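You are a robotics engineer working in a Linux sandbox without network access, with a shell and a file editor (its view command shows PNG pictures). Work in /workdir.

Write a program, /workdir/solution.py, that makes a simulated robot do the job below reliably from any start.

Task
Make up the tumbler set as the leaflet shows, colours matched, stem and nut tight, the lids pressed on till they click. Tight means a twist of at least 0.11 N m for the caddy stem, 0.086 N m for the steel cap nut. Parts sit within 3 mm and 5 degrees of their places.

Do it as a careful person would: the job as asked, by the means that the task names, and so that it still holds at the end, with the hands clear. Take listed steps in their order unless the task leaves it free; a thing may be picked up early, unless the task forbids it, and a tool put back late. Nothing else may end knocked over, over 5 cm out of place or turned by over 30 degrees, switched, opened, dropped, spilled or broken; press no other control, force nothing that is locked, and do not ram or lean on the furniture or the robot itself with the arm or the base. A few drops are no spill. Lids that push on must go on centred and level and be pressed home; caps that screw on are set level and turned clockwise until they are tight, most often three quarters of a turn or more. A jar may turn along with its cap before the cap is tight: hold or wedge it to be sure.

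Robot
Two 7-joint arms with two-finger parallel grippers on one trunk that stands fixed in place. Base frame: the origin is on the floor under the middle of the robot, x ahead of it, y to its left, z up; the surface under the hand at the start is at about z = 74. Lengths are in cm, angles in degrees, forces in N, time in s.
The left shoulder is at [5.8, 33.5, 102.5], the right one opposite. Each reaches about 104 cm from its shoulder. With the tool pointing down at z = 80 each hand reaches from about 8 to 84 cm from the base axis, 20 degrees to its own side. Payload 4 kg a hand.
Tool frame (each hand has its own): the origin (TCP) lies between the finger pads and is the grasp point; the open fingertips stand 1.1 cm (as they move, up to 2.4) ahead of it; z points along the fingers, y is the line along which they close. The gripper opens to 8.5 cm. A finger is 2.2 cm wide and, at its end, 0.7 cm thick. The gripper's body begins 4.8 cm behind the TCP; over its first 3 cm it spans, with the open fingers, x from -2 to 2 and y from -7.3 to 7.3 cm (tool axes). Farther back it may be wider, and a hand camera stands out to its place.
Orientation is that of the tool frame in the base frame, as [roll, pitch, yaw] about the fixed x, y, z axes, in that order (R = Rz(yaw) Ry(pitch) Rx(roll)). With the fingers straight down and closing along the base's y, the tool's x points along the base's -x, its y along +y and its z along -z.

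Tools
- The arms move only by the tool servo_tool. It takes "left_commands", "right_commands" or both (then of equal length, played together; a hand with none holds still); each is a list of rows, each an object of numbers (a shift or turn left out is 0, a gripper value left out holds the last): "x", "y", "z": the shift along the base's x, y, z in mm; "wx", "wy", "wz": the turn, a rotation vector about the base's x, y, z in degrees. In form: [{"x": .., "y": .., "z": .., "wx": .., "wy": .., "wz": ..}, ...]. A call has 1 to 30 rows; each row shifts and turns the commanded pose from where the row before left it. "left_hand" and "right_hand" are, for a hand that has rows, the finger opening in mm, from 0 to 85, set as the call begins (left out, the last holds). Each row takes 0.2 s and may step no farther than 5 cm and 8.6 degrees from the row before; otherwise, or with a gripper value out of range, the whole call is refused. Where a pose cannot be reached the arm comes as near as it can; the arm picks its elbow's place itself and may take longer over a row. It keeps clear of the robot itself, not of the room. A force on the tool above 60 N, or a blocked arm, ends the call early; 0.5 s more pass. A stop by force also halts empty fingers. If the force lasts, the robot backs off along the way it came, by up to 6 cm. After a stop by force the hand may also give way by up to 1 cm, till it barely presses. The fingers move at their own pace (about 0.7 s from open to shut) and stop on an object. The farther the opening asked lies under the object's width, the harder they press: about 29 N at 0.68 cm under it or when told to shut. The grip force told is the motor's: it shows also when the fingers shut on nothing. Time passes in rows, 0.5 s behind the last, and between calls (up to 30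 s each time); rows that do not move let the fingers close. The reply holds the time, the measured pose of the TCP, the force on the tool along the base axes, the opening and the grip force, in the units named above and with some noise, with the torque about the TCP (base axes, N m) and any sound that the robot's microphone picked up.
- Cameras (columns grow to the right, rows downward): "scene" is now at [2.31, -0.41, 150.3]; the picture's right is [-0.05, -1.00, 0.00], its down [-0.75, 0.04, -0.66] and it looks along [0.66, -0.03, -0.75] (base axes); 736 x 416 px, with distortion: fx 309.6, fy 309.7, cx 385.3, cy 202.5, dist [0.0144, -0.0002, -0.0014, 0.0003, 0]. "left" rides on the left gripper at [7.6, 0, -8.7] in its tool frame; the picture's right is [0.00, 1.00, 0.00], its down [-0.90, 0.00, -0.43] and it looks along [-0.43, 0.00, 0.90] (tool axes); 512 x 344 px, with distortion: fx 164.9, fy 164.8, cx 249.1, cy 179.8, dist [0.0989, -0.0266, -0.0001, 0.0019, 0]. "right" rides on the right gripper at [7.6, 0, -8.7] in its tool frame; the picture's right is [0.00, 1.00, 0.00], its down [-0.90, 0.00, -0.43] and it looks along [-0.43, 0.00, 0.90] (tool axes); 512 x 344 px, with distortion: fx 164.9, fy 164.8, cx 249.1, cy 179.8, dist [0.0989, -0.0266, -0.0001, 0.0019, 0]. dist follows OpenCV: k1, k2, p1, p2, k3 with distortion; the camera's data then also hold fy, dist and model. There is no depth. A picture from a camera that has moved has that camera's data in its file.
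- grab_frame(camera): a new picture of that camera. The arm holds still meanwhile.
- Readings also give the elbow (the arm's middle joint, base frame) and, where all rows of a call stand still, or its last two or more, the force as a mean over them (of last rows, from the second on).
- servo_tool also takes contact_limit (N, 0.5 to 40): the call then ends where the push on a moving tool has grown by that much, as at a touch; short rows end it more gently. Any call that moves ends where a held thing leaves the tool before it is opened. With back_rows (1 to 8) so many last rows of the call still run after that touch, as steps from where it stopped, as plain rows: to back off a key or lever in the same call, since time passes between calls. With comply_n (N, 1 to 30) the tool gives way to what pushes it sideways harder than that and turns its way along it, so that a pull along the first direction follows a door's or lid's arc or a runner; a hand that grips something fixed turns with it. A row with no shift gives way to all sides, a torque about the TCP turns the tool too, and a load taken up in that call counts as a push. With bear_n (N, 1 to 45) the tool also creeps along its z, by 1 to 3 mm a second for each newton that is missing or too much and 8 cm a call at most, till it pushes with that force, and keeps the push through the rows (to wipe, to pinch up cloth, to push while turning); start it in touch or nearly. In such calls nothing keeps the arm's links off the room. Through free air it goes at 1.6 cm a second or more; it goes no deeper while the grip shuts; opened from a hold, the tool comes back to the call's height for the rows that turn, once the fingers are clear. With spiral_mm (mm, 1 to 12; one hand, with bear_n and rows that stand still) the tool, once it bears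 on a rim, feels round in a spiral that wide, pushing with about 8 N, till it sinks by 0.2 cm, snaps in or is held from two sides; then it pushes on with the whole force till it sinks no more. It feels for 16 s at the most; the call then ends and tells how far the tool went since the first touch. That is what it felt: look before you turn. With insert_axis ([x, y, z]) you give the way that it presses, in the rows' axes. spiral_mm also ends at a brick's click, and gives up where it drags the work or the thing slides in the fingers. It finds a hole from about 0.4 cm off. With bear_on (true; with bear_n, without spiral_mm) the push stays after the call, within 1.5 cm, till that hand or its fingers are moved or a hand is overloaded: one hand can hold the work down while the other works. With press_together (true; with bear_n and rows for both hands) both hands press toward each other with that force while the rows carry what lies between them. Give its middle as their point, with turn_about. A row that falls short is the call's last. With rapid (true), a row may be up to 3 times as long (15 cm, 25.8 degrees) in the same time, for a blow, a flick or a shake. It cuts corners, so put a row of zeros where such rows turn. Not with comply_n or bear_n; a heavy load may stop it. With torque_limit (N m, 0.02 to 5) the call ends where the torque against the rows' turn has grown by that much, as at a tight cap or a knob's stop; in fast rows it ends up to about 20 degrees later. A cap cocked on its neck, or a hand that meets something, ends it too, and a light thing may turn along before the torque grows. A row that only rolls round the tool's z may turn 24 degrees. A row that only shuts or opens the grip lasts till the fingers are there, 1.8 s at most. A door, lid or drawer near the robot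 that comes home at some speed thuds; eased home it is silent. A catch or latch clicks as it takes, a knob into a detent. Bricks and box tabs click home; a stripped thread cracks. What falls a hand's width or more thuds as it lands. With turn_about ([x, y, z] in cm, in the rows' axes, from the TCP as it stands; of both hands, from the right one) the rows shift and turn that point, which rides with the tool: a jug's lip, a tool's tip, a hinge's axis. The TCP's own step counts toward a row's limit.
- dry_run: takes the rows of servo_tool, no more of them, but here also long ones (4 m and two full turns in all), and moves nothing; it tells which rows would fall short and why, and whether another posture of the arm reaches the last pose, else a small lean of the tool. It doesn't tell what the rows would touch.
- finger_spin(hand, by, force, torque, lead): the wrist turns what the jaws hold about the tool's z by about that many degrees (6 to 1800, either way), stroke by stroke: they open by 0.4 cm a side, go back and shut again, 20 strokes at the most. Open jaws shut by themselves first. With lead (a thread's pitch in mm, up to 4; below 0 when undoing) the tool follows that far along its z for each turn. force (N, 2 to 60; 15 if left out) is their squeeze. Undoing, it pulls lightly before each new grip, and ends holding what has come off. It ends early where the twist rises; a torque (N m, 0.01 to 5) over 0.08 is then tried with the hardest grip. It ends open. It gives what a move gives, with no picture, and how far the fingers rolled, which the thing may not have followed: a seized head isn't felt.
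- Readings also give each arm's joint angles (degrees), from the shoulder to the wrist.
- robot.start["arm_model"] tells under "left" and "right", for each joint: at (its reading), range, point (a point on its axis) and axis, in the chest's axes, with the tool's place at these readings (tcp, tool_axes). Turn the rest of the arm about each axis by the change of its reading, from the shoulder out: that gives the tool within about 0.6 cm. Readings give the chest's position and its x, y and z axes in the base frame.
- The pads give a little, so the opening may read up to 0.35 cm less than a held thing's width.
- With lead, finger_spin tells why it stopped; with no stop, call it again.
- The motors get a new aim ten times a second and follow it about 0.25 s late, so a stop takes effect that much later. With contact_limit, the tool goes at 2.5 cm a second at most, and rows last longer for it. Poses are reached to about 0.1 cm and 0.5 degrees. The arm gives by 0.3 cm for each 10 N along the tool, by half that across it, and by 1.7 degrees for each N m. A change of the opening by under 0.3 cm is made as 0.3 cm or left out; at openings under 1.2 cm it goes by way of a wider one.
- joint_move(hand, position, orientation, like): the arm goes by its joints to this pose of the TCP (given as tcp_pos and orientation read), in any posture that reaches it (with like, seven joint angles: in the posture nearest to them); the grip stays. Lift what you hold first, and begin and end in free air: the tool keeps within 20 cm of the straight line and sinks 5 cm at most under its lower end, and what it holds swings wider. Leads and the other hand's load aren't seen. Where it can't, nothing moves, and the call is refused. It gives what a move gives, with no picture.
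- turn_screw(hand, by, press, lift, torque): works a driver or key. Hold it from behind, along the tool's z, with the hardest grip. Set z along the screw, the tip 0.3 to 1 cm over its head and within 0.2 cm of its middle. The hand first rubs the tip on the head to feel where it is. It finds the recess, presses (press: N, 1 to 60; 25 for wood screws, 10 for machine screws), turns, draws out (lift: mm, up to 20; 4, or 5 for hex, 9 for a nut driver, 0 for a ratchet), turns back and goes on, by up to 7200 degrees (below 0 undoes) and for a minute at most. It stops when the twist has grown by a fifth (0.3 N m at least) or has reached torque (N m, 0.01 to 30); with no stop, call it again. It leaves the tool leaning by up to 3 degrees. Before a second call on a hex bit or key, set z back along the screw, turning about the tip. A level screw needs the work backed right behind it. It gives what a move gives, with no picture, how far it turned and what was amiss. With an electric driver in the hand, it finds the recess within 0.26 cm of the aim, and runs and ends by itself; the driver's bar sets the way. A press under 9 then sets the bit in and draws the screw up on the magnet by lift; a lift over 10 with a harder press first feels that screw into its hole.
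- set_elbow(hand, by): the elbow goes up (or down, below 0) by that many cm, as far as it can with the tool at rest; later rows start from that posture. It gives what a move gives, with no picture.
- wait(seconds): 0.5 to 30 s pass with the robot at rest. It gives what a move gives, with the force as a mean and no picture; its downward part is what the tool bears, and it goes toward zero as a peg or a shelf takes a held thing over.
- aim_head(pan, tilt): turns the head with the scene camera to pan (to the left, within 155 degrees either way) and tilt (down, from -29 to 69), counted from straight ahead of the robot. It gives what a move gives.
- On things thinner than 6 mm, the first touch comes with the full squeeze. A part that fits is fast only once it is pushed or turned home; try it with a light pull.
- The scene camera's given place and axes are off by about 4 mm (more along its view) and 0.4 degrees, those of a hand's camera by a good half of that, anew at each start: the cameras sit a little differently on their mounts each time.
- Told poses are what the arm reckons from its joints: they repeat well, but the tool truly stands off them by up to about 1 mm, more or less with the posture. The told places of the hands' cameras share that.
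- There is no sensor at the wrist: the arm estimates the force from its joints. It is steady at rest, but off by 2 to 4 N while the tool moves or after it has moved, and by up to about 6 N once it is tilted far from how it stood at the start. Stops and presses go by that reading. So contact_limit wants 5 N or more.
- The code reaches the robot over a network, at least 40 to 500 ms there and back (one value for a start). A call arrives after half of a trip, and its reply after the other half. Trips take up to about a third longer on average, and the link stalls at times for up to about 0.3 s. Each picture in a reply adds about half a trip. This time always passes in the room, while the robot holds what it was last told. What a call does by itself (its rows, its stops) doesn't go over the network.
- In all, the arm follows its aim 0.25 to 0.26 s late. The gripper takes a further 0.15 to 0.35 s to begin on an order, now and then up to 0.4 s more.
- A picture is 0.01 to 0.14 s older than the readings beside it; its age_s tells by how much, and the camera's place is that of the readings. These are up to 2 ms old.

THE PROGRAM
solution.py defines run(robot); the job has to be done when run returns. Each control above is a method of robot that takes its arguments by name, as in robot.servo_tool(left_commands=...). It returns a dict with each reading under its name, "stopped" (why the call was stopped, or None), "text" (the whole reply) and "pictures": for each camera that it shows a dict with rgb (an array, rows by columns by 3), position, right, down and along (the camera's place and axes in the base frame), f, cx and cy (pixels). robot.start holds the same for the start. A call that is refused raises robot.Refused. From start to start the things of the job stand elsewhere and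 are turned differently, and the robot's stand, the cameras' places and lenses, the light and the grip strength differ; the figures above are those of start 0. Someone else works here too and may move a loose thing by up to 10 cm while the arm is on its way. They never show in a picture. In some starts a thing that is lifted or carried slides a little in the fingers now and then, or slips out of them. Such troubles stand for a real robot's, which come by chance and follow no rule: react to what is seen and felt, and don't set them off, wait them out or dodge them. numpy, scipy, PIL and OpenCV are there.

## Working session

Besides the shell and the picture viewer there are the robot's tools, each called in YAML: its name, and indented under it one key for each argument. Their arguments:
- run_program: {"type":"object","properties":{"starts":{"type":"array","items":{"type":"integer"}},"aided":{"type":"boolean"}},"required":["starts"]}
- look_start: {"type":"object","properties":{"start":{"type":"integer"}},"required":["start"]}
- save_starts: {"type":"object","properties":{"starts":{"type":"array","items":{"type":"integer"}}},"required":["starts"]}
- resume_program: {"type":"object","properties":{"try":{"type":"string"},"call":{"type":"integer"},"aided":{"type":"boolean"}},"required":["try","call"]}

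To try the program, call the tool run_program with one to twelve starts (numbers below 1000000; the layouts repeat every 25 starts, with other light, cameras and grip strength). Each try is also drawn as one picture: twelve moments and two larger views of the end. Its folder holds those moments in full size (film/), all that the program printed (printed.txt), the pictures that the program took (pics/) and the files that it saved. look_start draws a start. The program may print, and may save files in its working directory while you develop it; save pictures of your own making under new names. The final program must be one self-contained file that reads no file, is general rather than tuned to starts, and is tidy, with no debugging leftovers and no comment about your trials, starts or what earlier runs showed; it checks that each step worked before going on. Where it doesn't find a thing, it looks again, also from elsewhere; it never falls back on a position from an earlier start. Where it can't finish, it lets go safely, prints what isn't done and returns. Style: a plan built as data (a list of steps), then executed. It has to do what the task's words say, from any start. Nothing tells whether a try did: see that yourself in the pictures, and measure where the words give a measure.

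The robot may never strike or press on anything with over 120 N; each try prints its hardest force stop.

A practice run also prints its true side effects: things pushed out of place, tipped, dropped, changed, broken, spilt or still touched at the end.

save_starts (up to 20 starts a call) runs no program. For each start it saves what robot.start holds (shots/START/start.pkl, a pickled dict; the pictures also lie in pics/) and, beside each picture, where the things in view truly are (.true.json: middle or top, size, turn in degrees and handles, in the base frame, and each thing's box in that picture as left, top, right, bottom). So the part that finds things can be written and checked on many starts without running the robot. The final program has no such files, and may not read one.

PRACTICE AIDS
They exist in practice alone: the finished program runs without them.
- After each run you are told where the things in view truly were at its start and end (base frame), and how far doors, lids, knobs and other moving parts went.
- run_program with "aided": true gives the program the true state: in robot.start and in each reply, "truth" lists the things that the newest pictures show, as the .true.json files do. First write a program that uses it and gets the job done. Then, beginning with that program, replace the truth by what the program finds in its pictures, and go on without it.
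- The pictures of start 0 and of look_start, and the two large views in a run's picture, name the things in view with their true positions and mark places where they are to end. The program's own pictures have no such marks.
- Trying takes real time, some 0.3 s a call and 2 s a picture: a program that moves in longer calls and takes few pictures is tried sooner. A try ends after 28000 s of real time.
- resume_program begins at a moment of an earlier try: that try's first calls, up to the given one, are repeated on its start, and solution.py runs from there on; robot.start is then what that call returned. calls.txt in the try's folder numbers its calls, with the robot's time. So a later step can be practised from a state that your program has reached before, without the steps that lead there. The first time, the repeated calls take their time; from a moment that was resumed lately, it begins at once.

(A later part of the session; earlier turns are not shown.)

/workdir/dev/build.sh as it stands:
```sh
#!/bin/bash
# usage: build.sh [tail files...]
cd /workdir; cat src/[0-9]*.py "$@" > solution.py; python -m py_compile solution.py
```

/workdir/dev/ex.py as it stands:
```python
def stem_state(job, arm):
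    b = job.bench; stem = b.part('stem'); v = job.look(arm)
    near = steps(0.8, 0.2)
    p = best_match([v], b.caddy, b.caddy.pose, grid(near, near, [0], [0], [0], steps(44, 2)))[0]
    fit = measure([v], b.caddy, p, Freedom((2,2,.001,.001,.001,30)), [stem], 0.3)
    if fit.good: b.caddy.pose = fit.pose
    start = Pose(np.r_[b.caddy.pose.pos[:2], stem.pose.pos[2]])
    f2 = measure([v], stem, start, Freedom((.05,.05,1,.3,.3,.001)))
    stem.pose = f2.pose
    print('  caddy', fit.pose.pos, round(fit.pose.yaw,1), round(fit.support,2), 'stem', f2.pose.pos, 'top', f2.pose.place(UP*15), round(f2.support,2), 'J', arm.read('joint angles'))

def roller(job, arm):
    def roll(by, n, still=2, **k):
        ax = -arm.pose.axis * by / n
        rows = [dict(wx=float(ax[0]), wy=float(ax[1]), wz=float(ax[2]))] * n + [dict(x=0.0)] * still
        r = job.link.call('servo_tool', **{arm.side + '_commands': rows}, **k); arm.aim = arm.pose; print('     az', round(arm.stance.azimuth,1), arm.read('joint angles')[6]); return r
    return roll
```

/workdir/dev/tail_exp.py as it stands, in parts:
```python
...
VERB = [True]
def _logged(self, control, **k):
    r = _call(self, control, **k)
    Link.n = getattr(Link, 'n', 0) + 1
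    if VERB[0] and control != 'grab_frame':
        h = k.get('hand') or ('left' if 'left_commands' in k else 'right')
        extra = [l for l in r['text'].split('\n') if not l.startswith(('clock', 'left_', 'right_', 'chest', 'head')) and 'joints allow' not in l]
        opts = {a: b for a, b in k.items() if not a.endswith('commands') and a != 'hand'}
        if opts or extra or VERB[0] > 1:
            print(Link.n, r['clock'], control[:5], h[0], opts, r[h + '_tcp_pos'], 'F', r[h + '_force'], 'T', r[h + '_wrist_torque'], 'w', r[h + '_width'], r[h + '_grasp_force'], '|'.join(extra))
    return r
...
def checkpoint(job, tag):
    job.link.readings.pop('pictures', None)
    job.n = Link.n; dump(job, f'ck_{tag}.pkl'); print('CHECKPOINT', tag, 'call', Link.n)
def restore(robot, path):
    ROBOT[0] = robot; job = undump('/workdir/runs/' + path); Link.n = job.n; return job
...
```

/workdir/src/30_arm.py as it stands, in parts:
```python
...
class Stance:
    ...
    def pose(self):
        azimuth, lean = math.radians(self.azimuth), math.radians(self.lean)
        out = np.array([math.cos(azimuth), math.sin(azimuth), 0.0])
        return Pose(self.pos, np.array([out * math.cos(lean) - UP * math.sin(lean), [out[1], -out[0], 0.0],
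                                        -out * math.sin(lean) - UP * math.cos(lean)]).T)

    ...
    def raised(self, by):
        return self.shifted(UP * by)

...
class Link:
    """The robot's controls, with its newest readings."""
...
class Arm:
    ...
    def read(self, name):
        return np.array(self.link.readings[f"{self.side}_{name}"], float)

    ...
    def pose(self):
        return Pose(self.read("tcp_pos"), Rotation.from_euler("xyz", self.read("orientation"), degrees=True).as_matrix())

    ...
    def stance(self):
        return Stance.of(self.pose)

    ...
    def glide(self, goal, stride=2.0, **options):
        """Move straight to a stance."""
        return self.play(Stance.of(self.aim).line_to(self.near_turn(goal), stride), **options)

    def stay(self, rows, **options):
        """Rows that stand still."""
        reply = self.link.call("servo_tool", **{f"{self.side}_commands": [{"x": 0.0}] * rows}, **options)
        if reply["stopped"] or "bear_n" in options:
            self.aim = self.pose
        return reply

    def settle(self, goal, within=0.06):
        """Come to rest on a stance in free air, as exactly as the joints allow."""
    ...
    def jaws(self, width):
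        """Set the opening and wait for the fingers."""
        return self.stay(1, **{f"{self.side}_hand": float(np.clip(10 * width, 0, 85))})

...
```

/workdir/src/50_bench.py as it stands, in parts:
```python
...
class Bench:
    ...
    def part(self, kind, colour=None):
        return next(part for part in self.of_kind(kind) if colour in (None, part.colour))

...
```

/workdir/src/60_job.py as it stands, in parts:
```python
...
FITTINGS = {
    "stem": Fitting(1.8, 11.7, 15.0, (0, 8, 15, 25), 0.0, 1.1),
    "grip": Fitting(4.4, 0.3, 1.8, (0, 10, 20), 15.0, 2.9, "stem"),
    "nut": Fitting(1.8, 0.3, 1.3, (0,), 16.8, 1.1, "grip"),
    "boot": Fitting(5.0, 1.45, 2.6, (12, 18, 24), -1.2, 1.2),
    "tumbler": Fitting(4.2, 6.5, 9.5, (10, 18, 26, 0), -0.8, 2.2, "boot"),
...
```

resume_program:
  try: "013_start4"
  call: 97

```text
start 4: the program ran to its end; ended at 234 s after 37 calls; force stops 0; side effects: none; picture: runs/014_start4/film.png
truly, at the start (base frame, cm): tumbler caddy middle [67.6, 0.0, 75.6], turned -90.0 degrees; teal silicone boot middle [66.7, 38.4, 75.9], turned 71.0 degrees; teal tumbler middle [68.4, 25.5, 79.3], turned -90.0 degrees; steel straw middle [74.1, -17.6, 81.7], turned -94.0 degrees; orange silicone boot middle [53.4, 33.5, 75.9], turned -90.0 degrees; orange tumbler middle [76.1, 25.5, 79.3], turned -90.0 degrees; steel straw middle [73.7, -22.8, 81.7], turned -94.0 degrees; green silicone boot middle [60.9, 22.5, 75.9], turned -90.0 degrees; green tumbler middle [55.1, 40.6, 79.3], turned 6.0 degrees; steel straw middle [73.4, -28.0, 81.7], turned -94.0 degrees; purple silicone boot middle [53.5, 24.8, 75.9], turned 165.0 degrees; purple tumbler middle [74.9, 34.6, 79.3], turned 20.0 degrees; steel straw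 middle [73.0, -33.1, 81.7], turned -94.0 degrees; round caddy grip middle [57.5, -38.8, 75.5], turned 134.0 degrees; teal tumbler lid middle [65.7, -30.0, 75.4], turned 153.0 degrees; orange tumbler lid middle [61.0, -18.1, 75.4], turned -94.0 degrees
truly, at the end (base frame, cm): tumbler caddy middle [58.1, 0.3, 75.6], turned -90.0 degrees; teal silicone boot middle [66.7, 38.4, 75.9], turned 71.0 degrees; teal tumbler middle [68.4, 25.5, 79.3], turned -90.0 degrees; steel straw middle [74.1, -17.6, 81.7], turned -94.0 degrees; orange silicone boot middle [53.4, 33.5, 75.9], turned -90.0 degrees; orange tumbler middle [76.1, 25.5, 79.3], turned -90.0 degrees; steel straw middle [73.7, -22.8, 81.7], turned -94.0 degrees; green silicone boot middle [60.9, 22.5, 75.9], turned -90.0 degrees; green tumbler middle [55.1, 40.6, 79.3], turned 6.0 degrees; steel straw middle [73.4, -28.0, 81.7], turned -94.0 degrees; purple silicone boot middle [53.5, 24.8, 75.9], turned 165.0 degrees; purple tumbler middle [74.9, 34.6, 79.3], turned 20.0 degrees; steel straw middle [73.0, -33.1, 81.7], turned -94.0 degrees; round caddy grip middle [57.5, -38.8, 75.5], turned 134.0 degrees; teal tumbler lid middle [65.7, -30.0, 75.4], turned 153.0 degrees; orange tumbler lid middle [61.0, -18.1, 75.4], turned -94.0 degrees
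12, 0.18, 90.53] F [-4.5, -4.9, 7.4] T [0.03, 0.28, -0.14] w 1.77 20.5 
     az 82.0 16.6
115 197.6 servo r {'bear_n': 8} [58.07, 0.22, 90.5] F [-4.1, -4.3, 6.8] T [0.02, 0.25, -0.13] w 1.77 20.9 
     az 42.3 -21.8
116 199.8 servo r {'bear_n': 8} [58.06, 0.28, 90.47] F [-2.3, -2.9, 8.1] T [-0.03, 0.34, -0.19] w 1.77 20.3 
     az 2.1 -60.3
117 201.9 servo r {'bear_n': 8} [58.06, 0.33, 90.47] F [-3.6, -3.1, 8.0] T [0.03, 0.03, -0.22] w 1.77 20.7 
     az -37.7 -97.5
118 203.6 servo r {'right_hand': 30.0} [58.06, 0.32, 90.47] F [-0.5, -1.0, 0.6] T [0.1, -0.05, -0.23] w 2.96 0.0 
  caddy [58.15  0.36 76.2 ] -0.1 1.0 stem [58.12  0.37 76.38] top [58.1   0.38 91.38] 1.0 J [ 10.8  62.5 -65.3  56.   54.   87.3 -97.6]
120 205.4 servo r {} [58.15, 0.36, 90.99] F [-0.4, -0.6, -1.0] T [0.03, 0.0, -0.21] w 2.96 0.0 
121 211.0 servo r {} [58.18, 0.3, 91.08] F [0.5, -1.3, 0.9] T [0.12, 0.17, -0.21] w 2.96 0.1 
     az -117.8 175.6
CHECKPOINT fourth call 121
122 212.1 servo r {} [58.14, 0.31, 91.91] F [1.2, -1.2, 0.4] T [0.14, 0.08, -0.22] w 2.96 0.1 
123 213.6 servo r {} [58.13, 0.38, 90.65] F [-0.6, -0.9, 0.4] T [0.03, -0.06, 0.01] w 2.96 0.0 
124 215.1 servo r {'right_hand': 10.0} [58.16, 0.36, 90.65] F [-0.2, -0.9, 0.3] T [0.0, -0.09, -0.05] w 1.8 25.4 
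125 216.4 servo r {'bear_n': 8} [58.16, 0.37, 90.65] F [-0.9, -1.6, 7.7] T [-0.07, 0.04, -0.05] w 1.8 26.3 
126 218.6 servo r {'bear_n': 8} [58.24, 0.34, 90.63] F [-1.2, -3.7, 9.2] T [0.03, 0.06, -0.27] w 1.8 26.5 
     az -157.9 135.3
127 220.8 servo r {'bear_n': 8} [58.22, 0.27, 90.61] F [-0.8, -2.8, 7.0] T [-0.08, 0.2, 0.0] w 1.8 25.7 
     az 162.1 95.8
128 222.9 servo r {'bear_n': 8} [58.19, 0.22, 90.6] F [-2.7, -5.9, 7.5] T [0.16, 0.1, -0.14] w 1.8 26.5 
     az 122.2 56.6
129 225.1 servo r {'bear_n': 8} [58.14, 0.21, 90.58] F [-4.0, -6.3, 8.3] T [0.09, 0.23, -0.16] w 1.8 26.7 
     az 82.1 17.6
130 227.2 servo r {'bear_n': 8} [58.06, 0.24, 90.55] F [-2.4, -4.4, 8.1] T [0.11, 0.55, -0.08] w 1.8 26.4 
     az 41.9 -21.3
131 229.3 servo r {'bear_n': 8} [58.06, 0.3, 90.54] F [-4.3, -3.6, 7.9] T [0.0, 0.19, -0.13] w 1.8 26.1 
     az 2.2 -59.2
132 231.5 servo r {'bear_n': 8} [58.07, 0.36, 90.52] F [-3.2, -3.0, 8.3] T [0.25, 0.14, -0.23] w 1.8 26.1 
     az -37.7 -96.5
133 233.2 servo r {'right_hand': 30.0} [58.07, 0.35, 90.51] F [-0.2, -1.2, 0.8] T [0.22, 0.09, -0.24] w 2.96 0.1 
  caddy [58.14  0.33 76.2 ] -0.1 1.0 stem [58.11  0.34 76.26] top [58.08  0.36 91.26] 0.99 J [ 11.7  61.5 -62.5  55.6  51.7  86.6 -96.5]
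```

```bash
cd /workdir && head -34 runs/014_start4/printed.txt | cut -c1-220
```

```text
98 169.1 servo r {} [58.14, 0.09, 90.7] F [1.1, -1.4, -0.8] T [0.12, 0.21, -0.47] w 2.96 0.1 
99 170.6 servo r {} [58.12, 0.31, 90.59] F [0.6, -1.6, 0.5] T [0.14, 0.11, -0.43] w 2.96 0.1 
100 172.4 servo r {'right_hand': 10.0} [58.14, 0.31, 90.64] F [0.5, -4.0, 1.2] T [0.12, 0.1, -0.37] w 1.8 20.3 
101 173.7 servo r {'bear_n': 8} [58.14, 0.28, 90.62] F [-1.1, -5.4, 8.4] T [0.07, 0.23, -0.38] w 1.8 20.5 
102 175.5 servo r {'bear_n': 8, 'torque_limit': 0.25} [58.14, 0.28, 90.61] F [1.7, -2.2, -0.2] T [0.03, 0.17, -0.19] w 1.8 20.6 stopped in row 3 (right hand): the torque grew by the amount asked; the commanded pose is no
     az 165.3 106.1
103 176.8 servo r {'right_hand': 30.0} [58.13, 0.28, 90.62] F [1.7, -0.6, -0.2] T [0.13, 0.22, -0.18] w 2.96 0.1 
104 178.1 servo r {} [58.09, 0.27, 91.58] F [1.4, -1.4, -0.6] T [0.3, 0.33, -0.41] w 2.96 0.0 
105 180.5 servo r {} [58.17, 0.24, 91.66] F [0.7, -1.7, 0.3] T [0.22, 0.09, -0.18] w 2.96 0.1 right hand out of reach, approached as far as the arm can: row 4 (row 4: joint 7 at its end (1 is at the shoulder); short by 0
     az -118.0 175.3
  caddy [58.16  0.33 76.2 ] -0.1 1.0 stem [58.19  0.36 76.47] top [58.21  0.4  91.47] 0.94 J [   9.9   76.6 -101.5   54.7   85.4  106.9  175.3]
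CHECKPOINT third call 106
107 182.1 servo r {} [58.14, 0.24, 92.62] F [1.3, -2.1, 0.3] T [0.29, 0.32, -0.28] w 2.96 0.1 
108 183.8 servo r {} [58.18, 0.36, 90.6] F [0.5, -1.2, 1.1] T [0.01, 0.23, -0.06] w 2.96 0.0 
109 185.6 servo r {'right_hand': 10.0} [58.18, 0.36, 90.61] F [0.5, -1.2, 1.1] T [0.01, 0.24, -0.07] w 1.77 20.2 
110 186.9 servo r {'bear_n': 8} [58.17, 0.36, 90.61] F [-0.1, -1.7, 7.0] T [-0.03, 0.3, -0.07] w 1.77 21.0 
111 189.1 servo r {'bear_n': 8} [58.22, 0.32, 90.59] F [-0.7, -2.3, 8.3] T [0.07, 0.13, 0.03] w 1.77 20.9 
     az -157.7 135.0
112 191.2 servo r {'bear_n': 8} [58.23, 0.23, 90.57] F [-0.4, -2.4, 8.6] T [-0.21, 0.34, -0.04] w 1.77 20.8 
     az 162.1 95.2
113 193.3 servo r {'bear_n': 8} [58.2, 0.18, 90.55] F [-1.9, -5.7, 8.2] T [0.12, 0.22, -0.16] w 1.77 20.9 
     az 122.0 55.8
114 195.5 servo r {'bear_n': 8} [58.12, 0.18, 90.53] F [-4.5, -4.9, 7.4] T [0.03, 0.28, -0.14] w 1.77 20.5 
     az 82.0 16.6
115 197.6 servo r {'bear_n': 8} [58.07, 0.22, 90.5] F [-4.1, -4.3, 6.8] T [0.02, 0.25, -0.13] w 1.77 20.9 
     az 42.3 -21.8
116 199.8 servo r {'bear_n': 8} [58.06, 0.28, 90.47] F [-2.3, -2.9, 8.1] T [-0.03, 0.34, -0.19] w 1.77 20.3 
     az 2.1 -60.3
117 201.9 servo r {'bear_n': 8} [58.06, 0.33, 90.47] F [-3.6, -3.1, 8.0] T [0.03, 0.03, -0.22] w 1.77 20.7 
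     az -37.7 -97.5
118 203.6 servo r {'right_hand': 30.0} [58.06, 0.32, 90.47] F [-0.5, -1.0, 0.6] T [0.1, -0.05, -0.23] w 2.96 0.0 
  caddy [58.15  0.36 76.2 ] -0.1 1.0 stem [58.12  0.37 76.38] top [58.1   0.38 91.38] 1.0 J [ 10.8  62.5 -65.3  56.   54.   87.3 -97.6]
120 205.4 servo r {} [58.15, 0.36, 90.99] F [-0.4, -0.6, -1.0] T [0.03, 0.0, -0.21] w 2.96 0.0 
121 211.0 servo r {} [58.18, 0.3, 91.08] F [0.5, -1.3, 0.9] T [0.12, 0.17, -0.21] w 2.96 0.1 
```

```bash
cd /workdir && tail -2 runs/014_start4/calls.txt; cat > dev/e7.py <<'E'
def run(robot):
    job = restore(robot, '014_start4/ck_fourth.pkl'); arm = job.arms[1]; b = job.bench; stem = b.part('stem'); VERB[0] = 2
    job.link.readings.update(robot.start); arm.aim = arm.pose; Link.n = 134
    roll = roller(job, arm)
    def regrip():
        arm.glide(arm.stance.raised(1.0), 0.5); arm.aim = arm.pose
        arm.settle(FITTINGS['stem'].stance(np.r_[b.caddy.pose.pos[:2], 76.3], arm.stance.azimuth, 0))
        arm.jaws(0); arm.stay(3, bear_n=8)
    arm.glide(arm.stance.raised(1.0), 0.5); roll(260, 13, 0)
    regrip()
    checkpoint(job, 'fifth')
    for k in range(0, 14):
        roll(-20, 3, bear_n=8)
        if k in (6, 10): stem_state(job, arm)
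    arm.jaws(3.0); stem_state(job, arm)
E
dev/build.sh dev/tail_exp.py dev/ex.py dev/e7.py
```

```text
133 233.2 s servo_tool
134 233.4 s grab_frame
```

resume_program:
  try: "014_start4"
  call: 134

```text
start 4: the program ran to its end; ended at 274 s after 25 calls; force stops 0; side effects: none; picture: runs/015_start4/film.png
truly, at the start (base frame, cm): tumbler caddy middle [67.6, 0.0, 75.6], turned -90.0 degrees; teal silicone boot middle [66.7, 38.4, 75.9], turned 71.0 degrees; teal tumbler middle [68.4, 25.5, 79.3], turned -90.0 degrees; steel straw middle [74.1, -17.6, 81.7], turned -94.0 degrees; orange silicone boot middle [53.4, 33.5, 75.9], turned -90.0 degrees; orange tumbler middle [76.1, 25.5, 79.3], turned -90.0 degrees; steel straw middle [73.7, -22.8, 81.7], turned -94.0 degrees; green silicone boot middle [60.9, 22.5, 75.9], turned -90.0 degrees; green tumbler middle [55.1, 40.6, 79.3], turned 6.0 degrees; steel straw middle [73.4, -28.0, 81.7], turned -94.0 degrees; purple silicone boot middle [53.5, 24.8, 75.9], turned 165.0 degrees; purple tumbler middle [74.9, 34.6, 79.3], turned 20.0 degrees; steel straw middle [73.0, -33.1, 81.7], turned -94.0 degrees; round caddy grip middle [57.5, -38.8, 75.5], turned 134.0 degrees; teal tumbler lid middle [65.7, -30.0, 75.4], turned 153.0 degrees; orange tumbler lid middle [61.0, -18.1, 75.4], turned -94.0 degrees
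truly, at the end (base frame, cm): tumbler caddy middle [58.1, 0.3, 75.6], turned -90.0 degrees; teal silicone boot middle [66.7, 38.4, 75.9], turned 71.0 degrees; teal tumbler middle [68.4, 25.5, 79.3], turned -90.0 degrees; steel straw middle [74.1, -17.6, 81.7], turned -94.0 degrees; orange silicone boot middle [53.4, 33.5, 75.9], turned -90.0 degrees; orange tumbler middle [76.1, 25.5, 79.3], turned -90.0 degrees; steel straw middle [73.7, -22.8, 81.7], turned -94.0 degrees; green silicone boot middle [60.9, 22.5, 75.9], turned -90.0 degrees; green tumbler middle [55.1, 40.6, 79.3], turned 6.0 degrees; steel straw middle [73.4, -28.0, 81.7], turned -94.0 degrees; purple silicone boot middle [53.5, 24.8, 75.9], turned 165.0 degrees; purple tumbler middle [74.9, 34.6, 79.3], turned 20.0 degrees; steel straw middle [73.0, -33.1, 81.7], turned -94.0 degrees; round caddy grip middle [57.5, -38.8, 75.5], turned 134.0 degrees; teal tumbler lid middle [65.7, -30.0, 75.4], turned 153.0 degrees; orange tumbler lid middle [61.0, -18.1, 75.4], turned -94.0 degrees
 F [0.8, -0.9, 0.5] T [-0.2, 0.19, 0.06] w 1.77 28.7 
141 246.7 servo r {'bear_n': 8} [58.15, 0.34, 90.45] F [0.1, -1.6, 7.8] T [-0.25, 0.28, 0.04] w 1.77 28.6 
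CHECKPOINT fifth call 141
142 248.4 servo r {'bear_n': 8} [58.16, 0.32, 90.45] F [1.0, -2.7, 7.9] T [0.1, 0.26, -0.34] w 1.77 28.5 
     az -158.1 136.7
143 250.1 servo r {'bear_n': 8} [58.19, 0.29, 90.46] F [-0.3, -2.5, 9.1] T [0.01, 0.26, -0.35] w 1.77 28.9 
     az -178.0 117.4
144 251.8 servo r {'bear_n': 8} [58.19, 0.27, 90.45] F [-1.8, -4.2, 8.3] T [-0.08, 0.22, -0.13] w 1.77 29.0 
     az 162.1 98.1
145 253.6 servo r {'bear_n': 8} [58.18, 0.25, 90.45] F [0.6, -3.5, 8.1] T [0.06, 0.32, -0.18] w 1.77 28.8 
     az 141.8 78.4
146 255.3 servo r {'bear_n': 8} [58.15, 0.24, 90.43] F [-0.3, -3.5, 8.7] T [-0.02, 0.34, -0.09] w 1.77 29.1 
     az 122.1 59.6
147 256.9 servo r {'bear_n': 8} [58.13, 0.23, 90.42] F [-1.7, -3.5, 9.5] T [-0.04, 0.09, -0.12] w 1.77 29.3 
     az 102.0 40.5
148 258.6 servo r {'bear_n': 8} [58.12, 0.23, 90.41] F [-1.8, -4.2, 7.2] T [-0.07, 0.1, -0.06] w 1.77 28.6 
     az 82.1 21.7
  caddy [58.09  0.37 76.2 ] -0.1 1.0 stem [58.09  0.35 76.34] top [58.08  0.34 91.34] 0.86 J [ 10.1  63.9 -68.6  55.8  56.4  88.7  21.7]
150 260.8 servo r {'bear_n': 8} [58.08, 0.25, 90.41] F [-1.7, -3.2, 8.0] T [-0.15, 0.11, -0.13] w 1.77 28.7 
     az 62.1 2.8
151 262.5 servo r {'bear_n': 8} [58.07, 0.26, 90.41] F [-2.8, -4.4, 7.9] T [0.0, 0.27, -0.17] w 1.77 29.0 
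     az 42.0 -15.8
152 264.2 servo r {'bear_n': 8} [58.06, 0.29, 90.4] F [-3.1, -4.2, 8.2] T [-0.01, 0.34, -0.22] w 1.77 29.1 
     az 22.0 -34.4
153 265.9 servo r {'bear_n': 8} [58.06, 0.31, 90.38] F [-4.4, -4.8, 8.8] T [0.12, 0.06, -0.14] w 1.77 28.6 
     az 2.0 -52.7
  caddy [58.11  0.38 76.2 ] -0.1 1.0 stem [58.08  0.38 76.24] top [58.06  0.38 91.24] 0.95 J [ 13.4  58.  -52.   56.1  42.2  82.1 -52.7]
155 268.1 servo r {'bear_n': 8} [58.06, 0.33, 90.37] F [-3.3, -3.1, 8.2] T [-0.11, 0.13, -0.37] w 1.77 28.8 
     az -17.9 -70.9
156 269.7 servo r {'bear_n': 8} [58.07, 0.34, 90.37] F [-2.9, -2.9, 8.1] T [-0.19, 0.2, -0.27] w 1.77 28.6 
     az -38.1 -89.2
157 271.4 servo r {'bear_n': 8} [58.08, 0.35, 90.36] F [-0.6, -1.8, 7.4] T [0.1, 0.43, -0.22] w 1.77 28.2 
     az -58.3 -107.4
158 273.2 servo r {'right_hand': 30.0} [58.07, 0.35, 90.35] F [0.4, -0.5, 0.0] T [0.15, 0.34, -0.24] w 3.04 0.0 
  caddy [58.12  0.38 76.2 ] -0.1 1.0 stem [58.11  0.4  76.21] top [58.09  0.43 91.21] 0.99 J [  17.5   53.9  -37.8   56.7   30.2   77.7 -107.4]
```

```bash
cd /workdir; tail -1 runs/015_start4/calls.txt
sed -e "s/014_start4\/ck_fourth/015_start4\/ck_fifth/; s/Link.n = 134/Link.n = 159/; s/'fifth')/'sixth')/; s/roll(260, 13, 0)/roll(270, 14, 0)/; s/in (6, 10)/in (3, 6, 10)/" dev/e7.py > dev/e8.py; dev/build.sh dev/tail_exp.py dev/ex.py dev/e8.py
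```

```text
159 273.4 s grab_frame
```

resume_program:
  try: "015_start4"
  call: 159

```text
start 4: the program ran to its end; ended at 314 s after 26 calls; force stops 0; side effects: none; picture: runs/016_start4/film.png
truly, at the start (base frame, cm): tumbler caddy middle [67.6, 0.0, 75.6], turned -90.0 degrees; teal silicone boot middle [66.7, 38.4, 75.9], turned 71.0 degrees; teal tumbler middle [68.4, 25.5, 79.3], turned -90.0 degrees; steel straw middle [74.1, -17.6, 81.7], turned -94.0 degrees; orange silicone boot middle [53.4, 33.5, 75.9], turned -90.0 degrees; orange tumbler middle [76.1, 25.5, 79.3], turned -90.0 degrees; steel straw middle [73.7, -22.8, 81.7], turned -94.0 degrees; green silicone boot middle [60.9, 22.5, 75.9], turned -90.0 degrees; green tumbler middle [55.1, 40.6, 79.3], turned 6.0 degrees; steel straw middle [73.4, -28.0, 81.7], turned -94.0 degrees; purple silicone boot middle [53.5, 24.8, 75.9], turned 165.0 degrees; purple tumbler middle [74.9, 34.6, 79.3], turned 20.0 degrees; steel straw middle [73.0, -33.1, 81.7], turned -94.0 degrees; round caddy grip middle [57.5, -38.8, 75.5], turned 134.0 degrees; teal tumbler lid middle [65.7, -30.0, 75.4], turned 153.0 degrees; orange tumbler lid middle [61.0, -18.1, 75.4], turned -94.0 degrees
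truly, at the end (base frame, cm): tumbler caddy middle [58.1, 0.3, 75.6], turned -90.0 degrees; teal silicone boot middle [66.7, 38.4, 75.9], turned 71.0 degrees; teal tumbler middle [68.4, 25.5, 79.3], turned -90.0 degrees; steel straw middle [74.1, -17.6, 81.7], turned -94.0 degrees; orange silicone boot middle [53.4, 33.5, 75.9], turned -90.0 degrees; orange tumbler middle [76.1, 25.5, 79.3], turned -90.0 degrees; steel straw middle [73.7, -22.8, 81.7], turned -94.0 degrees; green silicone boot middle [60.9, 22.5, 75.9], turned -90.0 degrees; green tumbler middle [55.1, 40.6, 79.3], turned 6.0 degrees; steel straw middle [73.4, -28.0, 81.7], turned -94.0 degrees; purple silicone boot middle [53.5, 24.8, 75.9], turned 165.0 degrees; purple tumbler middle [74.9, 34.6, 79.3], turned 20.0 degrees; steel straw middle [73.0, -33.1, 81.7], turned -94.0 degrees; round caddy grip middle [57.5, -38.8, 75.5], turned 134.0 degrees; teal tumbler lid middle [65.7, -30.0, 75.4], turned 153.0 degrees; orange tumbler lid middle [61.0, -18.1, 75.4], turned -94.0 degrees
34, -0.19] w 1.77 28.6 
CHECKPOINT sixth call 166
167 288.5 servo r {'bear_n': 8} [58.19, 0.34, 90.41] F [-0.5, -2.8, 6.7] T [0.02, 0.36, -0.2] w 1.77 28.5 
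     az -168.1 128.9
168 290.2 servo r {'bear_n': 8} [58.19, 0.31, 90.41] F [-0.8, -3.7, 6.6] T [-0.09, 0.33, -0.01] w 1.77 28.8 
     az 171.8 109.8
169 291.9 servo r {'bear_n': 8} [58.18, 0.28, 90.39] F [-2.6, -4.4, 8.1] T [-0.12, 0.2, -0.21] w 1.77 29.0 
     az 152.0 91.0
170 293.6 servo r {'bear_n': 8} [58.17, 0.26, 90.38] F [-1.3, -4.6, 9.1] T [0.05, 0.32, -0.17] w 1.77 28.8 
     az 131.8 71.8
  caddy [58.12  0.36 76.2 ] -0.1 1.0 stem [58.13  0.36 76.28] top [58.12  0.35 91.28] 0.95 J [ 10.5  63.1 -66.6  55.8  55.   87.9  71.8]
172 295.7 servo r {'bear_n': 8} [58.14, 0.25, 90.38] F [-1.7, -5.6, 6.9] T [0.05, 0.34, -0.25] w 1.77 29.3 
     az 111.9 53.2
173 297.4 servo r {'bear_n': 8} [58.11, 0.23, 90.38] F [-2.3, -4.2, 8.7] T [-0.23, 0.46, -0.31] w 1.77 29.1 
     az 91.9 34.5
174 299.1 servo r {'bear_n': 8} [58.09, 0.24, 90.38] F [-3.8, -5.1, 8.0] T [0.09, 0.25, -0.26] w 1.77 29.1 
     az 71.7 15.9
  caddy [58.12  0.38 76.2 ] -0.1 1.0 stem [58.11  0.34 76.18] top [58.12  0.32 91.18] 0.92 J [ 12.9  58.9 -54.7  56.   44.7  83.2  15.9]
176 301.3 servo r {'bear_n': 8} [58.07, 0.25, 90.37] F [-4.1, -4.3, 7.5] T [0.07, 0.32, -0.2] w 1.77 28.3 
     az 51.9 -2.4
177 303.0 servo r {'bear_n': 8} [58.06, 0.29, 90.34] F [-5.0, -4.7, 7.4] T [-0.08, 0.09, -0.18] w 1.77 28.9 
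     az 31.9 -20.6
178 304.7 servo r {'bear_n': 8} [58.06, 0.31, 90.33] F [-3.5, -5.0, 7.2] T [0.0, 0.29, -0.19] w 1.77 29.2 
     az 11.9 -38.7
179 306.4 servo r {'bear_n': 8} [58.06, 0.34, 90.32] F [-3.7, -4.7, 9.5] T [0.28, 0.25, -0.26] w 1.77 29.1 
     az -8.1 -56.8
  caddy [58.11  0.39 76.2 ] -0.1 0.99 stem [58.08  0.39 76.16] top [58.08  0.4  91.16] 0.97 J [ 18.2  54.  -36.7  56.1  29.6  78.2 -56.8]
181 308.7 servo r {'bear_n': 8} [58.09, 0.36, 90.34] F [-3.8, -4.0, 7.0] T [0.21, 0.27, -0.22] w 1.77 28.8 
     az -28.0 -74.7
182 310.4 servo r {'bear_n': 8} [58.11, 0.38, 90.33] F [-2.6, -3.5, 7.5] T [-0.07, 0.18, -0.11] w 1.77 28.8 
     az -48.0 -92.6
183 312.1 servo r {'bear_n': 8} [58.13, 0.4, 90.32] F [-3.9, -4.6, 7.8] T [0.19, 0.09, -0.02] w 1.77 28.9 
     az -67.7 -110.2
184 313.6 servo r {'right_hand': 30.0} [58.13, 0.4, 90.33] F [0.1, -1.3, 0.8] T [0.19, 0.01, -0.21] w 3.04 0.1 
  caddy [58.12  0.38 76.2 ] -0.1 1.0 stem [58.12  0.41 76.1 ] top [58.1   0.44 91.1 ] 0.99 J [  23.6   51.2  -22.1   56.4   17.8   75.5 -110.2]
```

```bash
cd /workdir && tail -1 runs/016_start4/calls.txt; cat > dev/e9.py <<'E'
def run(robot):
    job = restore(robot, '016_start4/ck_sixth.pkl'); arm = job.arms[1]; b = job.bench; stem = b.part('stem'); VERB[0] = 1
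    job.link.readings.update(robot.start); arm.aim = arm.pose; Link.n = 185
    roll = roller(job, arm)
    for k in range(4):
        VERB[0] = 0
        arm.glide(arm.stance.raised(1.0), 0.5); roll(150 - arm.read('joint angles')[6], 14, 0)
        arm.aim = arm.pose
        arm.settle(FITTINGS['stem'].stance(np.r_[b.caddy.pose.pos[:2], 76.2], arm.stance.azimuth, 0))
        arm.jaws(0); arm.stay(3, bear_n=8)
        checkpoint(job, f's{k}')
        VERB[0] = 1
        roll(-20, 3, 0, bear_n=8)
        for j in range(4):
            roll(-65, 9, 0, bear_n=8, torque_limit=0.3)
        arm.jaws(3.0); stem_state(job, arm)
E
sed -i 's/arm.aim = arm.pose; print(.*$/arm.aim = arm.pose; VERB[0] and print("     az", round(arm.stance.azimuth,1)); return r/' dev/ex.py
sed -i "s/'|'.join(extra))/'|'.join(extra).replace('; the commanded pose now lies on the row\\\\'s line, as far along as the tool got', '')[:170])/" dev/tail_exp.py
dev/build.sh dev/tail_exp.py dev/ex.py dev/e9.py
```

```text
185 313.8 s grab_frame
```

resume_program:
  try: "016_start4"
  call: 185

```text
start 4: the program ran to its end; ended at 421 s after 55 calls; force stops 0; side effects: tb stem is still touched; picture: runs/017_start4/film.png
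truly, at the start (base frame, cm): tumbler caddy middle [67.6, 0.0, 75.6], turned -90.0 degrees; teal silicone boot middle [66.7, 38.4, 75.9], turned 71.0 degrees; teal tumbler middle [68.4, 25.5, 79.3], turned -90.0 degrees; steel straw middle [74.1, -17.6, 81.7], turned -94.0 degrees; orange silicone boot middle [53.4, 33.5, 75.9], turned -90.0 degrees; orange tumbler middle [76.1, 25.5, 79.3], turned -90.0 degrees; steel straw middle [73.7, -22.8, 81.7], turned -94.0 degrees; green silicone boot middle [60.9, 22.5, 75.9], turned -90.0 degrees; green tumbler middle [55.1, 40.6, 79.3], turned 6.0 degrees; steel straw middle [73.4, -28.0, 81.7], turned -94.0 degrees; purple silicone boot middle [53.5, 24.8, 75.9], turned 165.0 degrees; purple tumbler middle [74.9, 34.6, 79.3], turned 20.0 degrees; steel straw middle [73.0, -33.1, 81.7], turned -94.0 degrees; round caddy grip middle [57.5, -38.8, 75.5], turned 134.0 degrees; teal tumbler lid middle [65.7, -30.0, 75.4], turned 153.0 degrees; orange tumbler lid middle [61.0, -18.1, 75.4], turned -94.0 degrees
truly, at the end (base frame, cm): tumbler caddy middle [57.0, -4.0, 75.9], turned -97.0 degrees; teal silicone boot middle [66.7, 38.4, 75.9], turned 71.0 degrees; teal tumbler middle [68.4, 25.5, 79.3], turned -90.0 degrees; steel straw middle [74.1, -17.7, 81.7], turned -94.0 degrees; orange silicone boot middle [53.4, 33.5, 75.9], turned -90.0 degrees; orange tumbler middle [76.1, 25.5, 79.3], turned -90.0 degrees; steel straw middle [73.7, -22.9, 81.7], turned -94.0 degrees; green silicone boot middle [60.9, 22.5, 75.9], turned -90.0 degrees; green tumbler middle [55.1, 40.6, 79.3], turned 6.0 degrees; steel straw middle [73.4, -28.1, 81.7], turned -94.0 degrees; purple silicone boot middle [53.5, 24.8, 75.9],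 turned 165.0 degrees; purple tumbler middle [74.9, 34.6, 79.3], turned 20.0 degrees; steel straw middle [73.1, -33.3, 81.7], turned -94.0 degrees; round caddy grip middle [57.6, -39.0, 75.5], turned 134.0 degrees; teal tumbler lid middle [65.7, -30.1, 75.4], turned 154.0 degrees; orange tumbler lid middle [61.0, -18.2, 75.4], turned -94.0 degrees

     az -35.9
212 369.8 servo r {'right_hand': 30.0} [58.31, 0.23, 89.55] F [1.1, -0.8, 0.4] T [0.04, 0.36, -0.18] w 3.04 0.1 
  caddy [58.06  0.52 76.2 ] -0.4 1.0 stem [58.03  0.54 76.13] top [58.    0.55 91.13] 1.0 J [ 25.   50.8 -18.   57.6  15.   73.5 -76.9]
CHECKPOINT s2 call 220
221 384.2 servo r {'bear_n': 8} [58.11, 0.43, 90.25] F [1.2, -2.7, 6.6] T [-0.03, 0.41, 0.26] w 1.8 29.2 
     az 171.2
222 386.7 servo r {'bear_n': 8, 'torque_limit': 0.3} [57.98, 0.72, 90.05] F [1.6, 0.6, 7.5] T [-0.18, 0.28, 0.01] w 1.8 28.8 
     az 106.3
223 389.6 servo r {'bear_n': 8, 'torque_limit': 0.3} [58.39, 0.36, 89.88] F [3.0, -2.9, 6.2] T [-0.07, 0.02, 0.0] w 1.77 28.6 
     az 40.9
224 392.5 servo r {'bear_n': 8, 'torque_limit': 0.3} [58.02, 0.35, 89.62] F [-1.4, -4.3, 6.7] T [0.02, 0.54, 0.0] w 1.8 28.6 
     az -23.7
225 395.3 servo r {'bear_n': 8, 'torque_limit': 0.3} [58.15, 0.24, 89.27] F [0.7, -1.9, 0.2] T [0.11, 0.01, -0.31] w 0.0 23.7 stopped in row 9 (right hand): the held thing left the tool; the commanded pose is now the measured one
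     az -77.2
226 396.8 servo r {'right_hand': 30.0} [58.16, 0.32, 89.33] F [0.7, -0.4, 1.0] T [0.12, 0.13, -0.23] w 2.99 0.0 
  caddy [57.65  1.49 76.2 ] -9.3 0.5 stem [57.58  1.48 76.19] top [57.52  1.47 91.19] 0.53 J [  31.6   49.1   -2.4   59.1    2.3   71.4 -111. ]
CHECKPOINT s3 call 233
234 410.9 servo r {'bear_n': 8} [57.62, 1.57, 88.73] F [0.6, -1.1, 1.1] T [0.25, 0.16, -0.06] w 0.0 23.1 
     az 164.0
235 413.4 servo r {'bear_n': 8, 'torque_limit': 0.3} [57.61, 1.57, 86.28] F [-0.7, -0.9, 0.4] T [0.12, 0.03, -0.13] w 0.0 23.4 
     az 99.2
236 416.2 servo r {'bear_n': 8, 'torque_limit': 0.3} [57.67, 1.6, 83.84] F [0.9, 0.4, 0.1] T [-0.12, 0.13, -0.21] w 0.0 23.4 
     az 33.9
237 417.5 servo r {'bear_n': 8, 'torque_limit': 0.3} [57.82, 1.71, 83.6] F [0.5, -0.9, -0.1] T [0.03, 0.17, -0.26] w 0.0 23.5 stopped in row 3 (right hand): the torque grew by the amount asked; the commanded pose is now the measured one
     az 23.2
238 419.0 servo r {'bear_n': 8, 'torque_limit': 0.3} [58.12, 1.69, 83.0] F [1.6, -0.5, -0.9] T [0.09, 0.19, -0.01] w 0.0 23.8 stopped in row 4 (right hand): the torque grew by the amount asked; the commanded pose is now the measured one
     az 6.1
239 420.5 servo r {'right_hand': 30.0} [58.13, 1.72, 83.05] F [2.0, 0.0, -0.8] T [0.12, 0.3, -0.02] w 2.99 0.2 
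  caddy [56.76  1.02 76.2 ] -48.0 0.2 stem [57.65  1.48 76.19] top [57.65  1.48 91.19] 0.09 J [ 23.9  56.6 -23.3  59.6  21.2  67.8 -39.4]
```

```bash
cd /workdir && head -32 runs/017_start4/printed.txt | cut -c1-260
```

```text
CHECKPOINT s0 call 192
193 328.6 servo r {'bear_n': 8} [58.19, 0.3, 90.24] F [1.4, -1.9, 7.0] T [0.16, 0.25, -0.09] w 1.8 28.5 
     az 172.7
194 330.3 servo r {'bear_n': 8, 'torque_limit': 0.3} [58.14, 0.28, 90.12] F [2.2, -0.1, 1.7] T [0.09, 0.38, -0.16] w 1.8 28.3 stopped in row 4 (right hand): the torque grew by the amount asked; the commanded pose is now the measured one
     az 148.7
195 333.6 servo r {'bear_n': 8, 'torque_limit': 0.3} [58.11, 0.54, 89.94] F [0.8, 2.1, 5.8] T [-0.02, 0.1, 0.08] w 1.8 28.3 
     az 84.5
196 336.5 servo r {'bear_n': 8, 'torque_limit': 0.3} [58.28, 0.33, 89.76] F [0.6, -1.6, 8.1] T [0.16, 0.27, 0.04] w 1.77 28.5 
     az 19.4
197 339.4 servo r {'bear_n': 8, 'torque_limit': 0.3} [58.08, 0.28, 89.52] F [-0.7, -2.0, 7.8] T [-0.21, 0.24, 0.03] w 1.77 29.0 
     az -45.7
198 341.3 servo r {'right_hand': 30.0} [58.06, 0.28, 89.51] F [0.9, -1.2, 0.7] T [0.02, 0.14, -0.13] w 3.04 0.0 
  caddy [58.17  0.34 76.2 ] -0.6 0.99 stem [58.15  0.36 76.15] top [58.12  0.38 91.15] 0.99 J [ 25.   50.2 -17.5  58.7  14.2  72.5 -86.4]
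CHECKPOINT s1 call 206
207 356.0 servo r {'bear_n': 8} [58.29, 0.28, 90.19] F [3.7, -3.6, 4.8] T [0.04, 0.27, 0.08] w 1.8 29.4 
     az 170.9
208 358.9 servo r {'bear_n': 8, 'torque_limit': 0.3} [58.01, 0.45, 90.01] F [-1.2, -1.8, 6.4] T [0.09, 0.18, -0.03] w 1.77 28.9 
     az 106.4
209 362.2 servo r {'bear_n': 8, 'torque_limit': 0.3} [58.25, 0.59, 89.84] F [2.8, -0.4, 8.5] T [0.1, 0.45, -0.12] w 1.77 28.6 
     az 41.0
210 365.7 servo r {'bear_n': 8, 'torque_limit': 0.3} [58.28, 0.42, 89.67] F [1.5, -0.8, 0.6] T [0.0, 0.42, -0.24] w 1.77 29.2 stopped in row 7 (right hand): the torque grew by the amount asked; the commanded pose is now the measured one
     az 0.3
211 368.5 servo r {'bear_n': 8, 'torque_limit': 0.3} [58.31, 0.23, 89.55] F [1.3, -0.7, 0.5] T [0.03, 0.35, -0.3] w 1.8 28.8 stopped in row 6 (right hand): the torque grew by the amount asked; the commanded pose is now the measured one
     az -35.9
212 369.8 servo r {'right_hand': 30.0} [58.31, 0.23, 89.55] F [1.1, -0.8, 0.4] T [0.04, 0.36, -0.18] w 3.04 0.1 
  caddy [58.06  0.52 76.2 ] -0.4 1.0 stem [58.03  0.54 76.13] top [58.    0.55 91.13] 1.0 J [ 25.   50.8 -18.   57.6  15.   73.5 -76.9]
CHECKPOINT s2 call 220
221 384.2 servo r {'bear_n': 8} [58.11, 0.43, 90.25] F [1.2, -2.7, 6.6] T [-0.03, 0.41, 0.26] w 1.8 29.2 
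     az 171.2
222 386.7 servo r {'bear_n': 8, 'torque_limit': 0.3} [57.98, 0.72, 90.05] F [1.6, 0.6, 7.5] T [-0.18, 0.28, 0.01] w 1.8 28.8 
     az 106.3
223 389.6 servo r {'bear_n': 8, 'torque_limit': 0.3} [58.39, 0.36, 89.88] F [3.0, -2.9, 6.2] T [-0.07, 0.02, 0.0] w 1.77 28.6 
```

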